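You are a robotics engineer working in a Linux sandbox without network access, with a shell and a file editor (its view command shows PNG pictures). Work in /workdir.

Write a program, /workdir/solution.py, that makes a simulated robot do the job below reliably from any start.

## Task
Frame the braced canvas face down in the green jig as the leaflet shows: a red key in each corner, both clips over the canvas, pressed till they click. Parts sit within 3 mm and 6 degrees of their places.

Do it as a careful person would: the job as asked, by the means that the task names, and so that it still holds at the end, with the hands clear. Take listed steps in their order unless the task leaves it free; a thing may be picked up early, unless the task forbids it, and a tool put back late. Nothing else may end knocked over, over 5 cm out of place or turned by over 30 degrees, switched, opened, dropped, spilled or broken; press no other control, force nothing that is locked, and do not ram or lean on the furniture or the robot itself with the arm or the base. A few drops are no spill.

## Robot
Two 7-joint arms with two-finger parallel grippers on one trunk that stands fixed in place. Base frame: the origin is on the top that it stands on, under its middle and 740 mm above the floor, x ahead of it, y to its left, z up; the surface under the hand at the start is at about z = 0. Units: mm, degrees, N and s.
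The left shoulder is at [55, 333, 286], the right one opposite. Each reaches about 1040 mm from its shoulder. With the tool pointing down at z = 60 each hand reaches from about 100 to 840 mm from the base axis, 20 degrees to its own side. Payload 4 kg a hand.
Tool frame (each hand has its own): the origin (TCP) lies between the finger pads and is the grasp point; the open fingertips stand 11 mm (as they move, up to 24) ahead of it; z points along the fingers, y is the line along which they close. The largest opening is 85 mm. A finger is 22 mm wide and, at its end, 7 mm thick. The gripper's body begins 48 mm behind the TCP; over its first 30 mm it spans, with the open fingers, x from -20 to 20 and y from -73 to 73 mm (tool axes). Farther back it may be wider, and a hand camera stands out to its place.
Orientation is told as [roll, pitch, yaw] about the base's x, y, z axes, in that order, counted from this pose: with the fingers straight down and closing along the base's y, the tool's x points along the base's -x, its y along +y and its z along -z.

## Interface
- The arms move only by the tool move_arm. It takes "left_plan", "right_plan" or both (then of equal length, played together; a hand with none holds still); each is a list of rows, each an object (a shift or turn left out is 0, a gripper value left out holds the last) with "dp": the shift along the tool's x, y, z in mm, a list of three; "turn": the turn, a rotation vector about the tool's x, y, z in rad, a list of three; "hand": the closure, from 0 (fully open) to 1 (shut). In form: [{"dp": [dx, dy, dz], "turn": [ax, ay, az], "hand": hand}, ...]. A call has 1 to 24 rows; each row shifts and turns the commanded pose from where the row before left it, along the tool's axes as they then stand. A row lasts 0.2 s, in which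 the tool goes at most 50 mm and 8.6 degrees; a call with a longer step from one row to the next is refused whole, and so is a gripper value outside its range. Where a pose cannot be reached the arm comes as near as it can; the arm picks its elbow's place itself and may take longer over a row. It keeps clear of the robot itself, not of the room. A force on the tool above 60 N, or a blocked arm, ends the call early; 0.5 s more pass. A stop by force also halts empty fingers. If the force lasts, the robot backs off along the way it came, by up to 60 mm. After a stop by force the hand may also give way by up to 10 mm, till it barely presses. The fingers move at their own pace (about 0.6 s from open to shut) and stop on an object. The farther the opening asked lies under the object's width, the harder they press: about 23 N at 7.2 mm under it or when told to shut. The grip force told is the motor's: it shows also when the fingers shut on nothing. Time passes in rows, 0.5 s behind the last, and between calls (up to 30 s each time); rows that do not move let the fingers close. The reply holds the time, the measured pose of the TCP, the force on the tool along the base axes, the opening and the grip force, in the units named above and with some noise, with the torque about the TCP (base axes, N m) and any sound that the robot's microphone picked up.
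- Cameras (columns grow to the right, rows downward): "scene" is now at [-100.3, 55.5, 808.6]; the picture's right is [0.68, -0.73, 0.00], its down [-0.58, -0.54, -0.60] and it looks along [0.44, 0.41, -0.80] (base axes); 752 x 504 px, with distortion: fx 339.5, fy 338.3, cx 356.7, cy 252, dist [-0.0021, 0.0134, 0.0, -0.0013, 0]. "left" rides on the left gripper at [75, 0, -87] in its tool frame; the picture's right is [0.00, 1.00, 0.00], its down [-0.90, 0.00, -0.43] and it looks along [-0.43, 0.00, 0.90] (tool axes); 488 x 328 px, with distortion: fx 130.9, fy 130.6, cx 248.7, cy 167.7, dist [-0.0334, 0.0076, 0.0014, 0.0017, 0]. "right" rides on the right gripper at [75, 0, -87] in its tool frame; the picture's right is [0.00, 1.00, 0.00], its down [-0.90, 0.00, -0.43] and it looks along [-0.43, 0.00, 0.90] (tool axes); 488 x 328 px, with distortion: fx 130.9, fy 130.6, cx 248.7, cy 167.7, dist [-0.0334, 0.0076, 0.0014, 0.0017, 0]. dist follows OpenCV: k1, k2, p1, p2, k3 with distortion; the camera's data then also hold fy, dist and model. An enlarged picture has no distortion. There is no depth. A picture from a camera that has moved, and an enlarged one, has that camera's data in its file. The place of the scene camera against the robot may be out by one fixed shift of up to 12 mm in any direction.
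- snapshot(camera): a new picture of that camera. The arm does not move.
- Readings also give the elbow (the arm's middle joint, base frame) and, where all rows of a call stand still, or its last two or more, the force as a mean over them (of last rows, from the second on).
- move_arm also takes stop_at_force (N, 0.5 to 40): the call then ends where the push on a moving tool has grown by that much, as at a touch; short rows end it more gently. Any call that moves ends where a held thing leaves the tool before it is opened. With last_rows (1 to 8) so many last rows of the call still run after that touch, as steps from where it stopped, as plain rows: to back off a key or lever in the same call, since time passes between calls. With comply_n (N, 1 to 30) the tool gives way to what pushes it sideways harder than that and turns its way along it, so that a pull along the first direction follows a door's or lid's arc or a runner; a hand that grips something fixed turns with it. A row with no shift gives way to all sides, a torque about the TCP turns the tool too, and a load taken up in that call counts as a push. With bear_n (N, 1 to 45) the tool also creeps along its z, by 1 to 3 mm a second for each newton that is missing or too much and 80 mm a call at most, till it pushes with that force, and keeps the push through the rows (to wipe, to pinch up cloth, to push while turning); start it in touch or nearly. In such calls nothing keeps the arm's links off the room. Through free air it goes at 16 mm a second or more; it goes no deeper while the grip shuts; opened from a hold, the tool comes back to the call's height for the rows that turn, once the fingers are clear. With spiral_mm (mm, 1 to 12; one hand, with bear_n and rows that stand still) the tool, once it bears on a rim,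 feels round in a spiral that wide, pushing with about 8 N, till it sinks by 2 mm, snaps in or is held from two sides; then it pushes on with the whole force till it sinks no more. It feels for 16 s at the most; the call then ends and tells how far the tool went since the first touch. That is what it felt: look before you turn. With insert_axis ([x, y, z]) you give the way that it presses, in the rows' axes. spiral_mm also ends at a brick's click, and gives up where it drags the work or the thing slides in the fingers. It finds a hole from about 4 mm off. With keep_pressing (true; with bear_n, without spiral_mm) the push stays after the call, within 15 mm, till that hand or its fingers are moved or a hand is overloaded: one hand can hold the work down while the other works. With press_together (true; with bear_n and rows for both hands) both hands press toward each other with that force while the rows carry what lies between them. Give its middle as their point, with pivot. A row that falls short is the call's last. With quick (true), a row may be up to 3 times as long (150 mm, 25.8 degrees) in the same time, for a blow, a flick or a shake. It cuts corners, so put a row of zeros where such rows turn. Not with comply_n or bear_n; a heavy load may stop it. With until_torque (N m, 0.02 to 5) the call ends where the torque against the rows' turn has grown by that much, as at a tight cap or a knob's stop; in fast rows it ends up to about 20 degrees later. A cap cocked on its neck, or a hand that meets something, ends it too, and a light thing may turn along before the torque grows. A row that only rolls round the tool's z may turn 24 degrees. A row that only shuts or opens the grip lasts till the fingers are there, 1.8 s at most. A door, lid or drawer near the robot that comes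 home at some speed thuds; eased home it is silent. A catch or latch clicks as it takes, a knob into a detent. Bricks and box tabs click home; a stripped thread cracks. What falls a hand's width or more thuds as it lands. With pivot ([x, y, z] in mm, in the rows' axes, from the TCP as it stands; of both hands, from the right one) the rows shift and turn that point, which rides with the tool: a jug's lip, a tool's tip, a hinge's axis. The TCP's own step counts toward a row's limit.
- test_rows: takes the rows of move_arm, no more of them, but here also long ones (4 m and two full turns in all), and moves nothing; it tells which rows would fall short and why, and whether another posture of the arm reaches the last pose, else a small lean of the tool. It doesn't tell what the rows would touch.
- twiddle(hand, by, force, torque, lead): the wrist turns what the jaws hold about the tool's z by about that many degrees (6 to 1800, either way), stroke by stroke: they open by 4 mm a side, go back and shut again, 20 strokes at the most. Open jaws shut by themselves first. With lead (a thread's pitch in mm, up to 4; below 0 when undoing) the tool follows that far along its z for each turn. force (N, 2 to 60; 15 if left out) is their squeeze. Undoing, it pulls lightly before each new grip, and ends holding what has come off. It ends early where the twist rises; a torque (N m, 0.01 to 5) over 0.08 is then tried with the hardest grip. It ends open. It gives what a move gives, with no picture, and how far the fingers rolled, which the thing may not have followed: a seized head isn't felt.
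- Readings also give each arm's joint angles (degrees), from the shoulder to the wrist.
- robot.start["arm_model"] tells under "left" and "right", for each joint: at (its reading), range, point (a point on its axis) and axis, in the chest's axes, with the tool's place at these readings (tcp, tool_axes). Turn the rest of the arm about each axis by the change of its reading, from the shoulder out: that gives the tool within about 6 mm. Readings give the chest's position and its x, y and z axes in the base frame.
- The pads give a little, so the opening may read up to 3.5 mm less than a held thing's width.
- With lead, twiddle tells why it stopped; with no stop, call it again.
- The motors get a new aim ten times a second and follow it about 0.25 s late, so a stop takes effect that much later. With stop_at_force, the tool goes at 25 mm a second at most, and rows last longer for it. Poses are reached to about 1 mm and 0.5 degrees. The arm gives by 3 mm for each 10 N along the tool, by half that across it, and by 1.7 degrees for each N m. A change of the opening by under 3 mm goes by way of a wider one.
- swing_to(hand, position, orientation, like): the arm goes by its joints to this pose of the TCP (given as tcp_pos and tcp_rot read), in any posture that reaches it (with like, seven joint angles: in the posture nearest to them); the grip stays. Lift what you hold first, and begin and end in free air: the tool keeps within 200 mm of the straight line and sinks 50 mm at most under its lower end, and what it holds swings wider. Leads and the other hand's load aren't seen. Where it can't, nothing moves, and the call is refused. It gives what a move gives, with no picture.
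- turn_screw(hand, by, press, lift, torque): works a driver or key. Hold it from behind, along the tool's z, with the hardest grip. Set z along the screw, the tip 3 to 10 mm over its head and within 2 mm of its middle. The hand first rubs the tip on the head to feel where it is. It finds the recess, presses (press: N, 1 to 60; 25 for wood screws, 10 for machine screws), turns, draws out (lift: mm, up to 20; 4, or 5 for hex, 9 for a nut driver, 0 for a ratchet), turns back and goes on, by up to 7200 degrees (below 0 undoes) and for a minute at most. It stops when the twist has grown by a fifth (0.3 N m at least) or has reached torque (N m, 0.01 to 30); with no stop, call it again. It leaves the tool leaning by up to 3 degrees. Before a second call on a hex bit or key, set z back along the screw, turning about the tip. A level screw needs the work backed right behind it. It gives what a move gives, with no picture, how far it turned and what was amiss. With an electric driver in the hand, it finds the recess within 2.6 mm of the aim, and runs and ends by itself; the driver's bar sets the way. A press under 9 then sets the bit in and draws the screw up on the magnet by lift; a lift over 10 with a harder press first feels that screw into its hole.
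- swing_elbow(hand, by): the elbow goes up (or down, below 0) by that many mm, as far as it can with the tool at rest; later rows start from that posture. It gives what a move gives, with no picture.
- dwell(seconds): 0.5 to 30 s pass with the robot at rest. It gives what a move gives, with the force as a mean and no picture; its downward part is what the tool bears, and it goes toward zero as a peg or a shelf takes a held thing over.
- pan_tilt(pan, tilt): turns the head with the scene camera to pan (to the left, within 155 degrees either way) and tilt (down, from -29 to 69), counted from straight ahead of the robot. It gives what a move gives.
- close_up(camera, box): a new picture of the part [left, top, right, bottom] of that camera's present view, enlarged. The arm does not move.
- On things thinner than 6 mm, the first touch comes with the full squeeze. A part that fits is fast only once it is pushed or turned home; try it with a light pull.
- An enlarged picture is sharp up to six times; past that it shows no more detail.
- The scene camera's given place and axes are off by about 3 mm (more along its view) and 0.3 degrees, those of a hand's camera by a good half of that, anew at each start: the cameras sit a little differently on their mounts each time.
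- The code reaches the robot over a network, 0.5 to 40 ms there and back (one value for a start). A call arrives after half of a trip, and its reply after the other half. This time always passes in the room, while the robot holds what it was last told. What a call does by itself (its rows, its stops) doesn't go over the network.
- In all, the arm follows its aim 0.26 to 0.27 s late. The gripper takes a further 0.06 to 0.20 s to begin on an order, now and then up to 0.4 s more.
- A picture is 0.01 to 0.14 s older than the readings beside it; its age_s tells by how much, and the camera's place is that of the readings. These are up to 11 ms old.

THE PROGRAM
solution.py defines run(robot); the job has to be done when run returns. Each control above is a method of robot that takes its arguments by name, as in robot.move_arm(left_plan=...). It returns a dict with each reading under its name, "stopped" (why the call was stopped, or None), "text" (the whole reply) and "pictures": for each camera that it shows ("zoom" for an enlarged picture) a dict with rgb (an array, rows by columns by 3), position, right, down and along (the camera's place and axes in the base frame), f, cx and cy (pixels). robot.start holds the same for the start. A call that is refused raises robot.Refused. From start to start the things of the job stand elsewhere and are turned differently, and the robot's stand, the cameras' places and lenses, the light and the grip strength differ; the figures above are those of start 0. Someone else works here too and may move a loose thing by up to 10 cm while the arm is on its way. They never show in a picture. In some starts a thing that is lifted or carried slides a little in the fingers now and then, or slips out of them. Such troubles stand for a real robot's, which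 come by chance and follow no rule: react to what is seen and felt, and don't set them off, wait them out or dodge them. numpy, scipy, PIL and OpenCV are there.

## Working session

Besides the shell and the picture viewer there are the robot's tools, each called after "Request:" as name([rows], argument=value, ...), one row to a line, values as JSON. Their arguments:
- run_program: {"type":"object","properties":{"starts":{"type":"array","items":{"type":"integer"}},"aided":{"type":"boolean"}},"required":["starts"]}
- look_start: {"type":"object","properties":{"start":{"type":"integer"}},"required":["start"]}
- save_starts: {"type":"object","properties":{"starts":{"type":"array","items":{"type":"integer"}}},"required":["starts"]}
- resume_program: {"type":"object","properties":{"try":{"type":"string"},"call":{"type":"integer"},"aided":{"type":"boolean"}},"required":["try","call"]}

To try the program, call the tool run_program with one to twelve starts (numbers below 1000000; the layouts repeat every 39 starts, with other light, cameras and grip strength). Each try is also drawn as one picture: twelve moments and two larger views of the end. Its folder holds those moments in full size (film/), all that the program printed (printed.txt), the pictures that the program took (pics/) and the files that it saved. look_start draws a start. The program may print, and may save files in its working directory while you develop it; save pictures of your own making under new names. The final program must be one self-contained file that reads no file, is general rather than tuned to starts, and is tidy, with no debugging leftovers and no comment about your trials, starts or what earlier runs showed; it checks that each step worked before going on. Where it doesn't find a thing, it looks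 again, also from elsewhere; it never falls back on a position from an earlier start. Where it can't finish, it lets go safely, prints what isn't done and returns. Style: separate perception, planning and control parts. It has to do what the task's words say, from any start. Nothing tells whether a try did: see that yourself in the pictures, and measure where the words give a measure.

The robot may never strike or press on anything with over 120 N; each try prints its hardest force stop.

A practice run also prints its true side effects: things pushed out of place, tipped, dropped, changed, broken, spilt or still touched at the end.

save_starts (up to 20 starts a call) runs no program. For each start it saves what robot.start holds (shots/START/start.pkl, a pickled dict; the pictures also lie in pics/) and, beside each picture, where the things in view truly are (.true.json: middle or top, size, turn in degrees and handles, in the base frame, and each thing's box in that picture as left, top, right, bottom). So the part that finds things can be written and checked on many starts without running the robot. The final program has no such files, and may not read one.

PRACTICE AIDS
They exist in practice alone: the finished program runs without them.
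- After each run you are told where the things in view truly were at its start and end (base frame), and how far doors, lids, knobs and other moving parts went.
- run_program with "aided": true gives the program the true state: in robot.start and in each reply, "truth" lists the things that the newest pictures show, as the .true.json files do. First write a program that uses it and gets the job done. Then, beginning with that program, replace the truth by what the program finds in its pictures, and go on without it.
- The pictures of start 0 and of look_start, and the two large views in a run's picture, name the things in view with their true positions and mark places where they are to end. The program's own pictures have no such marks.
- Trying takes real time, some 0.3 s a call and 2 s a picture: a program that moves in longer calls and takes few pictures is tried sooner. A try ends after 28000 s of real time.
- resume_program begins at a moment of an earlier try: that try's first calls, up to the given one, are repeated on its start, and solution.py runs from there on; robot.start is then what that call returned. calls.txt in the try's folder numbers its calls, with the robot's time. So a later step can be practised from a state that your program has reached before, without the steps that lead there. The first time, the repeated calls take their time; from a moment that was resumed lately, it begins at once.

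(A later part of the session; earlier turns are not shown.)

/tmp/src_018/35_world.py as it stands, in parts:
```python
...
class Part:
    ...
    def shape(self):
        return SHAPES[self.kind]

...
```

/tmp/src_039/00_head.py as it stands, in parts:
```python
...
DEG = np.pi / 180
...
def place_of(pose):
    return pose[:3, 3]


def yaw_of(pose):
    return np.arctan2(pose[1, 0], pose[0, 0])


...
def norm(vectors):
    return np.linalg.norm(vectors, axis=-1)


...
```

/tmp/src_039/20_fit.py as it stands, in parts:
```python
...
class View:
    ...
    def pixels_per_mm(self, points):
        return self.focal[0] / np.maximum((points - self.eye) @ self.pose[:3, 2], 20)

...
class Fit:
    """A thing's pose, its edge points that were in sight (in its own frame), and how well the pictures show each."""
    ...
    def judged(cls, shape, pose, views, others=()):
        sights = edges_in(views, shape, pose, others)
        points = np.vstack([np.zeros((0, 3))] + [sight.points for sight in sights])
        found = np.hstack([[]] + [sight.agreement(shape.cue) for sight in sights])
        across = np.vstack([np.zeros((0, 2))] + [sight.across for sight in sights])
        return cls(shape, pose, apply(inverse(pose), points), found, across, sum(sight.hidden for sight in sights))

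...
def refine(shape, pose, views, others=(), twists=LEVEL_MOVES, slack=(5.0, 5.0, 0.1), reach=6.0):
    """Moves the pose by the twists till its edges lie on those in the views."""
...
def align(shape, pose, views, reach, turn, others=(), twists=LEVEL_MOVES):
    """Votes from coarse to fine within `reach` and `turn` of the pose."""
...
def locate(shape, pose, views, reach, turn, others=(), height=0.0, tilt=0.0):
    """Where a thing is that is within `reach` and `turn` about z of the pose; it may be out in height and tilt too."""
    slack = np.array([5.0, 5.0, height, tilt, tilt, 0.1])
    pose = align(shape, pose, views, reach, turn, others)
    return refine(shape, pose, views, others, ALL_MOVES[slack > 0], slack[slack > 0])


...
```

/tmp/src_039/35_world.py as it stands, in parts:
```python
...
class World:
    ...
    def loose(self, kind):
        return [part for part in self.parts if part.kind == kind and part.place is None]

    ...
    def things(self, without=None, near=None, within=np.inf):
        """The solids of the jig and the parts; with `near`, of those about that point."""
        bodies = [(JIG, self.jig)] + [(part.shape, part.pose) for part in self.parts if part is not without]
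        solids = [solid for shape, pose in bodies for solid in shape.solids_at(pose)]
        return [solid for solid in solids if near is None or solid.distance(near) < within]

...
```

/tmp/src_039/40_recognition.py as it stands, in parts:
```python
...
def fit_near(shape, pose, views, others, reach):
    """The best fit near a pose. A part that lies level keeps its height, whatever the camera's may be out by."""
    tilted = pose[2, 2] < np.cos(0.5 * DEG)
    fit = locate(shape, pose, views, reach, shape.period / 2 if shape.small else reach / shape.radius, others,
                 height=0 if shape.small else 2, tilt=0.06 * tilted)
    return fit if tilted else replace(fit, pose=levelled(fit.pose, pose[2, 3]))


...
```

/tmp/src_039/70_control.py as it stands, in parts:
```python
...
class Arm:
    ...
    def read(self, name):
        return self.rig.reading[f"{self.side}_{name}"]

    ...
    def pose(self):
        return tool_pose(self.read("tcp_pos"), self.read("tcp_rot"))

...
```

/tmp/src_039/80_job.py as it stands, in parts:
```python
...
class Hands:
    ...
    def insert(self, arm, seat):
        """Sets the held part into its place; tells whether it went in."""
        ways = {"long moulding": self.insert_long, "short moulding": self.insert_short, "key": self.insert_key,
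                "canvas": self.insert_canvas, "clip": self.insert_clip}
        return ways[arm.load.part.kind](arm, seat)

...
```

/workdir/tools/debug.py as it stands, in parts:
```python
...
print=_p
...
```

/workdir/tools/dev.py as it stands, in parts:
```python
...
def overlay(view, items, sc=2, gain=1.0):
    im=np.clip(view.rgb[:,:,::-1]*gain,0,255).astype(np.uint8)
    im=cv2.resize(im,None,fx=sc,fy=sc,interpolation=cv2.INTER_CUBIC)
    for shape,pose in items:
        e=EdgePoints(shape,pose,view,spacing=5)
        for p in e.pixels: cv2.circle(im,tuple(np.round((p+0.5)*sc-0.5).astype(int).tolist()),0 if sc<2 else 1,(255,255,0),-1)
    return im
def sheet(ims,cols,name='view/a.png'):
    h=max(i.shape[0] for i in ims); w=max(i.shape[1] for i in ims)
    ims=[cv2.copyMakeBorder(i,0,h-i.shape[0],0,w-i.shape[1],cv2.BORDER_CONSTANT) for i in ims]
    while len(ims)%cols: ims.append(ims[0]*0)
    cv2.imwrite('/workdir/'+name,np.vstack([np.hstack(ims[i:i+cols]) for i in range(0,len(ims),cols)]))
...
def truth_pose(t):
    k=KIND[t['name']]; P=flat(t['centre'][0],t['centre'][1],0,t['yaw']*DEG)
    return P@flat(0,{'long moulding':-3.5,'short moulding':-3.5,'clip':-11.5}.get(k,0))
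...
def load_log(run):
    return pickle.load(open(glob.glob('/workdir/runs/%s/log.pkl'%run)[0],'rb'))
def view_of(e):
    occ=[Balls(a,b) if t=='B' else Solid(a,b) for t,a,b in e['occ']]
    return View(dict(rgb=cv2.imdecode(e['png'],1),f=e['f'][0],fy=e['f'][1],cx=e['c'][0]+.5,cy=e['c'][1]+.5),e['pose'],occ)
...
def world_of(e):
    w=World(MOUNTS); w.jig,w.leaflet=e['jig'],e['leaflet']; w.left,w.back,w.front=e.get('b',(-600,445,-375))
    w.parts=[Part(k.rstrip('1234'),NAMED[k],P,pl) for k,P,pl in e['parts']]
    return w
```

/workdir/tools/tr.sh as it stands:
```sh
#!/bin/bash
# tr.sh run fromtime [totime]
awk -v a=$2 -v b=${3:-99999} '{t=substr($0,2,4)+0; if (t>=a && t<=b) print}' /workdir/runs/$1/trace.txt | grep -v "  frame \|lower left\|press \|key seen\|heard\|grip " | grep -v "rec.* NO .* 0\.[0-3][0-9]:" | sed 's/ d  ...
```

```bash
cd /workdir; tools/tr.sh 040_start293 0 130 | cut -c1-220 | head -90; cat tools/debug.py | head -150
```

```text
[   0|  2] room (299.1 505.5 0.0|-90.1) leaf (524.0 533.3 0.0|-94.0) -600 444 -372 dz 0.5
[   2| 10]   rec short moulding OK (354.3 320.4 -0.4|170.6) 0.86:0.65 0.70  3..8
[   2| 10]   rec short moulding OK (447.6 219.4 -0.5|171.9) 0.86:0.64 0.72  3..8
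[   2| 10]   rec canvas OK (255.8 81.8 -2.2|-0.3) 0.91:0.89 0.88 0.88 0.89  3..8
[   2| 11]   rec key OK (386.2 683.7 0.0|59.9) 0.77:0.77  [9]
[   2| 12]   rec clip OK (356.5 734.4 0.0|-112.0) 0.67:0.67  [10]
[   2| 13]   rec clip NO (93.1 21.1 0.0|85.3) 0.41:0.41  [11]
[   2| 14]   rec clip NO (645.1 94.7 0.0|-85.6) 0.44:0.44  [12]
[   2| 15]   rec clip NO (267.4 -19.0 0.0|97.5) 0.41:0.41  [13]
[  24| 19]   rec long moulding OK (73.1 566.1 0.0|-98.1) 0.74:0.55  3..15
[  24| 20]   rec long moulding OK (73.2 566.1 -0.1|-98.1) 0.84:0.69  [16]
[  31| 26]   rec clip NO (96.2 -18.2 0.0|96.0) 0.41:0.41  [21]
[  58| 38] mount (-0.3 -0.5 4.6|-0.2 0.1 0.0) score 0.90 jig (295.1 500.6 0.0|-90.1) 23..30
[  61| 39] see [170.2 560.6   0. ] 203 left 31
[  61| 42]   rec long moulding OK (234.8 789.8 0.7|-10.2) 0.80:  [31, 32, 33]
[  61| 43]   rec long moulding OK (234.4 791.0 -0.2|-10.1) 0.86:0.68  [34]
[  61| 44]   rec key OK (188.5 662.9 0.0|63.1) 0.84:0.84  [35]
[  61| 45]   rec key OK (299.1 661.8 0.0|-87.1) 0.80:0.80  [36]
[  72| 47] see [83.3 22.4  5. ] 1 left 37
[  81| 51] see [331.5 949.1   0. ] 199 left 39
[  81| 55]   rec key OK (265.5 970.4 0.0|-56.1) 0.85:0.85  [42]
[  81| 56]   rec clip OK (419.8 964.7 0.0|-75.7) 0.61:0.61  [43]
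[  81| 56] FOUND True 11 cpu 27
[  81| 56] PLAN long moulding left (234.4 791.0 0.0|-10.1) -> 0 (213.6 500.7 12.0|-90.1) lean -12 gc 0.7 open 52 cost 1.8 0.6s
[  88| 61]   rec long moulding NO (236.0 791.2 -1.6|-10.1) 0.90:0.23 0.77 alt 0.38 0.31 0.50 0.55 0.41 0.43 0.35 0.42 [44, 45, 46]
[  88| 61] Setback: a long moulding is not where it was seen
[  88| 64]   rec long moulding OK (234.2 791.5 -0.3|-10.1) 0.84:0.77 0.52 alt 0.73 0.59 0.58 0.28 0.36 0.47 0.45 0.36 0.44 [47, 48, 49]
[  88| 64] FOUND True 11 cpu 13
[  88| 64] PLAN long moulding left (234.2 791.5 0.0|-10.1) -> 0 (213.6 500.7 12.0|-90.1) lean -12 gc 0.7 open 52 cost 1.4 0.6s
[ 106| 68]   rec long moulding NO (236.0 791.3 -1.6|-10.0) 0.90:0.24 0.78 alt 0.37 0.30 0.49 0.54 0.41 0.44 0.34 0.42 [50, 51, 52]
[ 106| 68] Setback: a long moulding is not where it was seen
[ 106| 71]   rec long moulding OK (234.3 791.6 -0.4|-10.1) 0.84:0.76 0.53 alt 0.73 0.59 0.59 0.28 0.37 0.47 0.45 0.35 0.44 [53, 54, 55]
[ 106| 71] FOUND True 11 cpu 13
[ 106| 71] PLAN long moulding left (234.3 791.6 0.0|-10.1) -> 0 (213.6 500.7 12.0|-90.1) lean -12 gc 0.7 open 52 cost 1.4 0.7s
[ 125| 75]   rec long moulding NO (236.1 791.3 -1.6|-10.1) 0.90:0.24 0.78 alt 0.38 0.35 0.49 0.55 0.42 0.44 0.34 0.42 [56, 57, 58]
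[ 125| 75] Setback: a long moulding is not where it was seen
[ 125| 78]   rec long moulding OK (234.4 791.6 -0.3|-10.1) 0.84:0.77 0.52 alt 0.73 0.59 0.59 0.28 0.37 0.47 0.45 0.36 0.45 [59, 60, 61]
[ 125| 78] FOUND True 11 cpu 12
[ 125| 78] PLAN long moulding left (234.4 791.6 0.0|-10.1) -> 0 (213.6 500.7 12.0|-90.1) lean -12 gc 0.7 open 52 cost 1.4 0.5s

# ---------------- development wrapper (never part of the final program) ----------------
import sys, pickle, time as _time, traceback
np.set_printoptions(suppress=True,precision=1,linewidth=200)
LOG=[]; _T0=_time.time(); _JOB=[None]
_OUT=open('trace.txt','w')
_print=print
_N=[0]; _TRUTH=[None]
_NAME={s:k+('' if i==0 else str(i)) for k,l in LIES.items() for i,s in enumerate(l)}
def _p(*a):
    t='[%4.0f|%3d]'%(_JOB[0].rig.reading['time'],_N[0])
    _print(t,*a,file=_OUT,flush=True)
    if a[0].startswith(('END','Trace','Not','Giving','The ','REFUSED')): _print(t,*[str(x)[-700:] for x in a])
print=_p
def _xy(P): return '(%.1f %.1f %.1f|%.1f%s)'%(P[0,3],P[1,3],P[2,3],yaw_of(P)/DEG,' t%.0f'%(np.arccos(P[2,2])/DEG) if P[2,2]<0.9999 else '')
def _d(P): return '(%.1f %.1f %.1f|%.1f %.1f %.1f)'%(*P[:3,3],*(turn_of(P)/DEG))
def _wrap(cls,name,after=None,before=None):
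    f=getattr(cls,name) if cls else globals()[name]
    def g(*a,**k):
        s=before(*a,**k) if before else None
        r=f(*a,**k)
        if after: after(r,s,*a,**k)
        return r
    if cls: setattr(cls,name,g)
    else: globals()[name]=g
_call0=Rig.call
def _call(rig,control,**k):
    try: r=_call0(rig,control,**k)
    except NoWay as e:
        _p('REFUSED',str(e)); _p('  from',[a.posture/DEG for a in rig.arms],{n:np.array(v) for n,v in k.items() if 'plan' not in n}); raise
    _N[0]+=1
    if 'truth' in r: _TRUTH[0]=r['truth']
    if r.get('stopped') and 'as much as was asked' not in r['stopped']: _p('STOPPED',control,r['stopped'][:110],[place_of(a.pose) for a in rig.arms if a.pose[2,3]<500])
    if 'spiral_mm' in k: _p('  spiral',r['text'][:300].replace('\n',' | '))
    m=re.search(r'heard:.*',r.get('text',''))
    if m: _p('   ',m.group(0))
    return r
Rig.call=_call
def _zoom(v,s,cam,*a,**k):
    occ=[('B',o.centres,np.array(o.radii)) if isinstance(o,Balls) else ('S',o.corners,o.planes) for o in v.occluders]
    arm=getattr(cam,'arm',None); v.idx=len(LOG)
    LOG.append(dict(truth=_TRUTH[0],png=cv2.imencode('.png',v.rgb)[1],f=v.focal,c=v.centre,pose=v.pose,occ=occ,cam=cam.name,n=_N[0],tool=arm.pose if arm else None,
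        parts=[(_NAME[p.shape],p.pose,p.place) for p in cam.world.parts],jig=cam.world.jig,leaflet=cam.world.leaflet,b=(cam.world.left,cam.world.back,cam.world.front),load=(_NAME[arm.load.part.shape],arm.load.in_tool) if arm and arm.load else None))
_wrap(Camera,'zoom',_zoom)
def _ix(views): return [v.idx for v in views] if len(views)<5 else '%d..%d'%(views[0].idx,views[-1].idx)
_wrap(Watcher,'survey_room',lambda r,s,w:_p('room',_xy(w.world.jig),'leaf',_xy(w.world.leaflet),w.world.left,w.world.back,w.world.front,'dz %.1f'%w.head.correction[2,3]))
_wrap(None,'fit_mount',lambda r,s,sh,P,views,o:_p('mount',_d(r[0]),'score %.2f'%r[1].score,'jig',_xy(r[1].pose),_ix(views)))
_fits=[]
_wrap(None,'locate',lambda r,s,*a,**k:_fits.append(r))
def _sc(f): return '%.2f:'%f.score+' '.join('%.2f'%d for d in f.detail_scores)
def _rec(r,s,shapes,pose,views,*a,**k):
    if views:
        f=max(_fits,key=lambda f:merit(f)+0.03*(f.shape is shapes[0]))
        _p('  rec',_NAME[f.shape],'OK' if r else 'NO',_xy(f.pose),'d',_xy(inverse(pose)@f.pose),_sc(f),'alt '+' '.join('%.2f'%g.score for g in _fits if g is not f) if len(_fits)>1 else '',_ix(views))
_wrap(None,'recognise',_rec,lambda *a,**k:_fits.clear())
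_wrap(None,'shows_key',lambda r,s,P,views:_p('  key seen',r,_ix(views)))
_wrap(None,'fit_in_hand',lambda r,s,load,tool,views:_p('  inhand',_NAME[load.part.shape],_sc(r),_d(rigid(apply(inverse(tool),place_of(r.pose))-place_of(load.in_tool),turn_of(inverse(tool)@r.pose@inverse(load.in_tool)))),_ix(views)))
_wrap(Planner,'transfer',lambda r,s,pl,parts,st:_p('PLAN',_NAME[parts[0].shape],r and '%s %s -> %s %s lean %.0f gc %.1f open %.0f cost %.1f'%(r.side,_xy(r.part.pose),r.goal.place,_xy(r.goal.pose),np.degrees(np.arcsin(r.grasp.tool[2,0])),r.grasp.cost,r.grasp.opening,r.cost),'%.1fs'%(_time.process_time()-s)),lambda *a:_time.process_time())
_wrap(Arm,'grip',lambda r,s,arm:arm.opening>3 and _p('  grip %.1f F %.0f'%(r,arm.read('grasp_force')),'err',place_of(arm.pose)-place_of(arm.aim)))
def _low(r,s,job,arm,pose,*a,**k): _p('  lower left %.1f'%r,'part-seat',_d(inverse(pose)@arm.pose@arm.load.in_tool),'F',np.array(arm.read('contact_force')))
_wrap(Hands,'lower',_low); _wrap(Hands,'feel_in',_low)
_wrap(Hands,'poise',lambda r,s,*a:r or _p('  poise touched'))
_wrap(Hands,'drag',lambda r,s,h,arm,part,t,g:_p('  dragged to',_xy(part.pose)))
_wrap(Hands,'press',lambda r,s,job,arm,*a:_p('  press %.1f'%r,'F',np.array(arm.read('contact_force'))))
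def _frame(r,s,w,*a,**k): _p('  frame',' '.join(_xy(inverse(w.world.nominal(p.kind,p.place))@p.pose) for p in w.world.fitted('long moulding','short moulding')),_ix(r))
_wrap(Watcher,'measure_frame',_frame)
_wrap(Job,'check',lambda r,s,job,part:_p('FITTED',part.kind,part.place,_xy(inverse(job.world.nominal(part.kind,part.place))@part.pose),len(LOG)-1))
_wrap(Watcher,'search',lambda r,s,w,*a,**k:_p('FOUND',r,len(w.world.parts),'cpu %.0f'%(_time.process_time()-s)),lambda *a,**k:_time.process_time())
_wrap(Mover,'go_to_see',lambda r,s,m,pt,d,**k:_p('see',np.atleast_2d(pt).mean(0),len(pt),r and r.side,len(LOG)))
_wrap(Space,'route',lambda r,s,*a,**k:(r is None or len(r)>2 or _time.process_time()-s>2) and _p('  route',r and len(r),'%.1fs'%(_time.process_time()-s)),lambda *a,**k:_time.process_time())
class _Stop(Exception): pass
_STOP=globals().get('STOP_AFTER'); _LIMIT=globals().get('LIMIT',1500)
_Job=Job
class Job(_Job):
    def __init__(self,robot): _JOB[0]=self; super().__init__(robot)
    def advance(self):
        if _STOP and _STOP in ('survey',self.world.next_kind()) or self.rig.reading['time']>_LIMIT: raise _Stop()
        return super().advance()
if 'HOOK' in globals(): exec(HOOK)
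_KIND={'long frame moulding':'long moulding','short frame moulding':'short moulding','butterfly key':'key','braced canvas':'canvas','canvas clip':'clip'}
def _verdict(job):
    w=job.world
    if w.jig is None: return
    job.watcher.head.face(place_of(w.jig))
    if _TRUTH[0] is None: return
    T=[(_KIND[t['name']],t) for t in _TRUTH[0] if t['name'] in _KIND]; worst=[0,0,0]; unseen=[]
    for kind in PLACES:
        for i in range(len(PLACES[kind])):
            N=w.nominal(kind,i); off={'long moulding':-3.5,'short moulding':-3.5,'clip':-11.5}.get(kind,0)
            e=[(*SHAPES[kind].gap_between(flat(t['centre'][0],t['centre'][1],N[2,3],t['yaw']*DEG)@flat(0,off),N),abs(t['centre'][2]-{'long moulding':26.5,'short moulding':23,'key':26,'canvas':26,'clip':42}[kind])) for k,t in T if k==kind]
            e=min(e,default=(99,0,0))
            if e[0]>20: unseen.append(kind)
            else: worst=np.maximum(worst,e)
    _p('END verdict worst %.1f mm %.1f deg dz %.1f'%(worst[0],worst[1]/DEG,worst[2]),'not there or unseen:',unseen)
_run=run
def run(robot):
    try: _run(robot)
    except _Stop: pass
    except Exception: _p('Trace',traceback.format_exc())
    job=_JOB[0]
    try: _verdict(job)
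    except Exception: _p('Trace',traceback.format_exc())
    _p('END real %.0f cpu %.0f pics %d'%(_time.time()-_T0,_time.process_time(),len(LOG)),'fitted',len(job.world.fitted(*PLACES)))
    pickle.dump(dict(log=LOG,final=[(_NAME[p.shape],p.pose,p.place) for p in job.world.parts],jig=job.world.jig),open('log.pkl','wb'))
```

```bash
cd /workdir; cat src/75_eyes.py; cat src/10_models.py | head -150
```

```text
# ======================================================================================
# Control, part 2: the cameras
# ======================================================================================

class Camera:
    """Takes enlarged pictures, which have no distortion."""

    fewest = 1      # how many points of the table a picture has to be of use for

    def __init__(self, rig, world, name):
        self.rig, self.world, self.name = rig, world, name
        self.lens = rig.robot.start["pictures"][name]
        self.size = np.array(np.shape(self.lens["rgb"])[1::-1])
        self.correction = np.eye(4)

    def outlook(self):
        """What the camera would show now, without taking a picture."""
        return View(self.lens, self.pose(), self.robot_in_view() + self.world.leaflet_solids())

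    def zoom(self, centre=(0, 0), times=1.0):
        half = (self.size - 0.02) / (2 * np.clip(times, 1, 6))
        centre = np.clip(centre, half + 0.005, self.size - half - 0.005)
        reply = self.rig.call("close_up", camera=self.name, box=np.r_[centre - half, centre + half].tolist())
        picture = reply["pictures"]["zoom"]
        self.note(camera_pose(picture))
        return View(picture, self.pose(), self.outlook().occluders)

    def look(self, spots):
        """Pictures, as large as can be, of those of the round spots (point, radius) that are in sight."""
        outlook, views = self.outlook(), []
        for point, radius in spots:
            ring = at_height(circle(radius, corners=12), 0)
            core = point + np.vstack([0.6 * ring, 0.2 * ring])
            taken = any(view.contains(view.project(core)).all() for view in views)
            if not taken and outlook.sees(core, 3).mean() > 0.15:
                pixels = outlook.project(point + ring)
                views.append(self.zoom((pixels.min(0) + pixels.max(0)) / 2, (self.size / np.ptp(pixels, axis=0)).min()))
        return views

    def has_in_sight(self, shape, pose):
        """Whether a good share of one of a thing's details would show in a picture."""
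        ring, outlook = at_height(circle(8, corners=12), 0), self.outlook()
        return any(outlook.sees(apply(pose, point) + ring, 3).mean() > 0.45 for point, _ in shape.details)

    def look_at(self, shape, pose, margin=0.0, middle=False):
        spots = shape.details + [((0, 0, 20), 45)] * (middle and not shape.small)
        return self.look([(apply(pose, point), radius + margin) for point, radius in spots])

    def scan(self, points, detail):
        """Pictures, at `detail` pixels per mm, of those points that the camera sees well; and which these are."""
        outlook, views = self.outlook(), []
        pixels, scale = outlook.project(points), outlook.pixels_per_mm(points)
        times = np.minimum(detail / scale, 6)
        seen = outlook.sees(points, 4) & (6 * scale > 1) & (unit(outlook.eye - points)[:, 2] > 0.5)
        pending = np.flatnonzero(seen)
        while len(pending):
            reach = 0.46 * self.size / np.maximum(times[pending], 1)[:, None]
            first = pixels[pending[np.argmax(norm(pixels[pending] - pixels[pending].mean(0)))]]
            centres = np.all(np.abs(pixels[pending] - first) <= reach, 1)
            inside = np.all(np.abs(pixels[pending[centres], None] - pixels[pending]) <= reach[centres, None], 2)
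            best = inside.sum(1).argmax()
            if inside[best].sum() >= self.fewest:
                views.append(self.zoom(pixels[pending[centres][best]], times[pending[centres][best]]))
            else:
                seen[pending[inside[best]]] = False
            pending = pending[~inside[best]]
        return views, seen


class HeadCamera(Camera):
    PAN_AXIS = np.array([-160.0, 0.0])
    fewest = 6

    def __init__(self, rig, world):
        super().__init__(rig, world, "scene")
        self.told = camera_pose(self.lens)

    def pose(self):
        return self.correction @ self.told

    def note(self, told):
        self.told = told

    def robot_in_view(self):
        return [Balls.joined([arm.body() for arm in self.rig.arms] + [STAND])]

    def turn(self, pan, tilt):
        """Turns the head, and gives its whole view from there."""
        self.rig.call("pan_tilt", pan=float(np.clip(pan, -150, 150)), tilt=float(np.clip(tilt, 20, 68.5)))
        return self.zoom()

    def face(self, point):
        x, y = point[:2] - self.PAN_AXIS
        return self.turn(np.arctan2(y, x) / DEG, np.arctan2(self.told[2, 3] - point[2], np.hypot(x, y) - 70) / DEG)


class HandCamera(Camera):
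    def __init__(self, rig, world, arm):
        super().__init__(rig, world, arm.side)
        self.arm = arm
        self.offsets = []               # of the place that pictures tell from the one the readings give
        self.told = None
        self.calibrated, self.attempts = False, 0

    def pose(self):
        if self.told and self.told[0] is self.rig.reading:
            return shifted(self.told[1], -np.median(self.offsets, 0)) @ self.correction
        return self.arm.pose @ CAMERA_MOUNT @ self.correction

    def note(self, told):
        if not self.told or self.told[0] is not self.rig.reading:
            self.offsets.append(place_of(told) - place_of(self.arm.pose @ CAMERA_MOUNT))
        self.told = self.rig.reading, told

    def robot_in_view(self):
        solids = [solid.grown(1.0).moved(self.arm.pose) for solid in gripper_solids(round(self.arm.opening))]
        return solids + [Balls.joined([self.arm.body(False), self.rig.other(self.arm).body(), MAST])]


# ======================================================================================
# Part models. Each part's origin is on its underside, with z up as it lies in the frame.
# ======================================================================================

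BOARD_HALF = (147.4, 121.5)     # the jig's board; x runs along the long mouldings
BOARD_TOP = 12.0
NEST_HALF = (124.9, 99.7)       # the inner faces of its corner blocks
BLOCK_WIDTH, BLOCK_REACH, BLOCK_HEIGHT = 14.0, 40.0, 12.7
BLOCK_BEVEL = (2.0, 3.6)        # inward, downward
SCREW_X, SCREW_RADIUS = 139.0, 4.0

FRAME_HALF = (123.9, 98.5)      # half the lengths of the long and the short mouldings
MOULDING_WIDTH, MOULDING_HEIGHT = 34.0, 22.0
FRAME_TOP = BOARD_TOP + MOULDING_HEIGHT
LIP_WIDTH, LIP_HEIGHT = 7.0, 6.5
POCKET_ALONG = 24.0             # from the tip of a mitre to the middle of its pocket
POCKET = (11.2, 7.0, 4.0)       # reach from the mitre, half width there, half width at the mitre
POCKET_DEPTH = 15.5
PIN_Y, PIN_RADIUS, PIN_HEIGHT = 3.0, 2.5, 7.0

KEY = (10.9, 6.1, 3.35)         # half length, half width at the ends, half width at the waist
KEY_HEIGHT = 15.0
KEY_BEVEL = (1.2, 2.2)          # inward, along the height; it is the same either way up

CANVAS_HALF, CANVAS_HEIGHT = (88.9, 63.5), 14.8
CANVAS_BAR, BRACE_WIDTH, CLOTH = 20.0, 17.8, 1.0

CLIP_RADIUS, CLIP_HEIGHT, CLIP_BEVEL, HOLE_RADIUS = 7.75, 15.6, 0.45, 2.8
TONGUE = (30.4, 5.7, 2.0)       # reach along y, half width, thickness

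LEAFLET = (210.0, 145.0, 265.0, 193.0)      # half width, lean of the top edge, height, depth

QUADRANTS = ((1, 1), (-1, 1), (-1, -1), (1, -1))


def jig_shape():
    shape = Shape("green", np.pi)
    (bx, by), (nx, ny) = BOARD_HALF, NEST_HALF
    board = rectangle(-bx, bx, -by, by)
    shape.add_tower([(board, 0), (board, BOARD_TOP)])
    shape.plan = [(board, BOARD_TOP)]
    shape.details = [((sx * nx, sy * ny, BOARD_TOP), 48) for sx, sy in QUADRANTS]
    top = BOARD_TOP + BLOCK_HEIGHT
    for sx, sy in QUADRANTS:
        across = rectangle(sx * nx, sx * (nx + BLOCK_WIDTH),
                           sy * (ny - BLOCK_REACH), sy * (ny + BLOCK_WIDTH))
        along = rectangle(sx * (nx - BLOCK_REACH), sx * nx, sy * ny, sy * (ny + BLOCK_WIDTH))
        for block in (across, along):
            shape.add_tower([(block, BOARD_TOP), (block, top - BLOCK_BEVEL[1]),
                             (inset(block, BLOCK_BEVEL[0]), top)])
    for x in (-SCREW_X, SCREW_X):
        shape.add_mark(circle(SCREW_RADIUS, x, corners=16), BOARD_TOP + 0.3)
    return shape


def mitred(half_length, width):
    """Outline of a moulding whose outer face is at y = -MOULDING_WIDTH / 2."""
    y = -MOULDING_WIDTH / 2
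    return np.array([(-half_length, y), (half_length, y),
                     (half_length - width, y + width), (width - half_length, y + width)])


def moulding_shape(half_length, with_pin):
    shape = Shape("gold")
    body = mitred(half_length, MOULDING_WIDTH)
    foot = mitred(half_length, MOULDING_WIDTH + LIP_WIDTH)
    reach, wide, narrow = POCKET
    along, inward = np.array([-1, 1]) / 2 ** 0.5, np.array([-1, -1]) / 2 ** 0.5
    pocket = np.array([body[1] + (POCKET_ALONG + a) * along + b * inward
                       for a, b in ((-narrow, 0), (-wide, reach), (wide, reach), (narrow, 0))])
    end = np.vstack([body[1], pocket, body[2]])
    top = np.vstack([end, end[::-1] * [-1, 1]])
    shape.add_mark(top, MOULDING_HEIGHT)
    shape.plan = [(top, MOULDING_HEIGHT)]
    shape.details = [((s * (half_length - 20), 0, MOULDING_HEIGHT), 38) for s in (-1, 1)]
    shape.telling = 0.44
    shape.solids += [Solid(prism(body, 0, MOULDING_HEIGHT)), Solid(prism(foot, 0, LIP_HEIGHT))]
    if with_pin:
        pin = circle(PIN_RADIUS, 0, PIN_Y, corners=8)
        shape.solids.append(Solid(prism(pin, MOULDING_HEIGHT, MOULDING_HEIGHT + PIN_HEIGHT)))
    return shape


def rolled_moulding(upright, angle):
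    """A moulding that has rolled from its back toward its outer side by an angle. It is set up again toward -y."""
    outer, inner, lip = -MOULDING_WIDTH / 2, MOULDING_WIDTH / 2, MOULDING_WIDTH / 2 + LIP_WIDTH
    profile = np.array([(outer, 0), (lip, 0), (lip, LIP_HEIGHT), (inner, LIP_HEIGHT),
                        (inner, MOULDING_HEIGHT), (outer, MOULDING_HEIGHT)])
    reach = upright.solids[0].corners[:, 0].max() - (profile[:, 0] - outer)
    shape = Shape(upright.cue)
    shape.add_loft([np.c_[-reach, profile], np.c_[reach, profile]], (0, 1), True)
    shape.solids = upright.solids
    shape.details = [((x, 0, MOULDING_HEIGHT / 2), radius) for (x, _, _), radius in upright.details]
    middle = (0, LIP_WIDTH / 2, MOULDING_HEIGHT / 2)
    return shape.toppled(middle, (0, 180, 0), (angle, 0, 0), (0, 0, 180 if angle < -45 else 0))


def key_shape():
    shape = Shape("red", np.pi)
    a, b, c = KEY
    bow = np.array([(a, -b), (a, b), (0, c), (-a, b), (-a, -b), (0, -c)])
    face, bevel = inset(bow, KEY_BEVEL[0]), KEY_BEVEL[1]
    levels = [(face, 0), (bow, bevel), (bow, KEY_HEIGHT - bevel), (face, KEY_HEIGHT)]
    shape.add_loft([at_height(outline, z) for outline, z in levels])
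    shape.plan = [(bow, KEY_HEIGHT / 2)]
    shape.details = [((0, 0, KEY_HEIGHT), 26)]
    for wing in ([0, 1, 2, 5], [2, 3, 4, 5]):
        shape.solids.append(Solid(np.vstack([at_height(o[wing], z) for o, z in levels])))
    return shape


def canvas_shape():
    shape = Shape("any", np.pi)
    (cx, cy), bar, brace = CANVAS_HALF, CANVAS_BAR, BRACE_WIDTH / 2
    outer, inner = rectangle(-cx, cx, -cy, cy), rectangle(bar - cx, cx - bar, bar - cy, cy - bar)
    shape.plan = [(outline, CANVAS_HEIGHT) for outline in
                  (outer, inner, rectangle(-brace, brace, bar - cy, cy - bar))]
    shape.details = [((sx * (cx - bar), sy * (cy - bar), CANVAS_HEIGHT), 45) for sx, sy in QUADRANTS]
    shape.add_mark(outer, CANVAS_HEIGHT)
    shape.add_mark(inner, CANVAS_HEIGHT)
    shape.solids.append(Solid(prism(outer, 0, CLOTH)))
    shape.solids.append(Solid(prism(rectangle(-brace, brace, -cy, cy), 0, CANVAS_HEIGHT)))
    for s in (-1, 1):
        shape.add_mark(np.array([(s * brace, bar - cy), (s * brace, cy - bar)]), CANVAS_HEIGHT, False)
        for outline in (rectangle(s * cx, s * (cx - bar), -cy, cy),
                        rectangle(-cx, cx, s * cy, s * (cy - bar))):
            shape.solids.append(Solid(prism(outline, 0, CANVAS_HEIGHT)))
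    return shape


def clip_shape():
    shape = Shape("dark")
    knob = circle(CLIP_RADIUS, corners=32)
    shape.add_tower([(knob, 0), (knob, CLIP_HEIGHT - CLIP_BEVEL), (inset(knob, CLIP_BEVEL), CLIP_HEIGHT)], (2,))
    reach, half, thickness = TONGUE
    tongue = rectangle(-half, half, 4, reach)
    x, y, z = shape.edges[:, :2].mean(1).T
    apart = (np.abs(x) > half) | (y < 0) | (z > 0)      # from where the knob runs on into the tongue
    shape.edges, shape.sharp = shape.edges[apart], shape.sharp[apart]
    shape.add_tower([(tongue, 0.3), (tongue, thickness)])
    hole = at_height(circle(HOLE_RADIUS, corners=16), 0)
    shape.add_edges(hole, np.roll(hole, -1, 0), -UP, -UP, True)
    shape.plan = [(knob, CLIP_HEIGHT), (rectangle(-half, half, CLIP_RADIUS, reach), thickness)]
    shape.details = [((0, 10, 5), 32)]
    return shape


def leaflet_shape():
```

```bash
cd /workdir; cat > /tmp/t293.py <<'E'
import sys; sys.path.insert(0,'/workdir/tools')
exec(open('/workdir/tools/dev.py').read())
L=load_log('040_start293')['log']
vs=[view_of(L[i]) for i in (44,45,46)]
w=world_of(L[44]); part=min(w.loose('long moulding'),key=lambda p:norm(p.pose[:2,3]-(234,791)))
others=w.things(part,place_of(part.pose),part.shape.radius+40)
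sh=part.shape
print('truth',[(t['centre'],t['yaw']) for t in L[44]['truth'] if 'long' in t['name']])
print([place_of(truth_pose(t)) for t in L[44]['truth'] if 'long' in t['name']])
def pr(n,f): print(n,place_of(f.pose),'%.2f'%(yaw_of(f.pose)/DEG),'%.2f'%f.score,np.round(f.detail_scores,2))
pr('known',Fit.judged(sh,part.pose,vs,others))
f=fit_near(sh,part.pose,vs,others,16); pr('near',f)
P=align(sh,part.pose,vs,16,16/sh.radius,others); pr('align',Fit.judged(sh,P,vs,others))
g=refine(sh,P,vs,others); pr('level',g)
h=locate(sh,part.pose,vs,16,16/sh.radius,others,height=2); pr('h2',h)
for v in vs:
    pr('single',locate(sh,part.pose,[v],16,16/sh.radius,others))
    print(v.eye, v.pixels_per_mm(place_of(part.pose)))
sheet([overlay(v,[(sh,h.pose)],sc=2) for v in vs[:2]],1)
E
python3 /tmp/t293.py
```

```text
truth [([71.0, 560.0, 15.0], -98.0), ([235.0, 795.0, 15.0], -10.0)]
[array([ 67.53, 560.49,   0.  ]), array([234.39, 791.55,   0.  ])]
known [234.37 791.02   0.  ] -10.13 0.77 [0.68 0.69]
near [235.97 791.18   0.  ] -10.05 0.90 [0.23 0.77]
align [233.74 791.65   0.  ] -10.13 0.90 [0.68 0.75]
level [234.11 791.66   0.  ] -10.08 0.91 [0.76 0.78]
h2 [235.97 791.18  -1.57] -10.05 0.90 [0.23 0.77]
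single [234.3  791.54   0.  ] -10.14 0.90 [0.77]
[143.09 806.86 175.51] 1.3523088045387497
single [233.88 791.22   0.  ] -9.81 0.90 [0.78]
[143.09 806.86 175.51] 3.961821440064391
single [236.35 790.9    0.  ] -10.01 0.88 []
[143.09 806.86 175.51] 3.057335664644288
```

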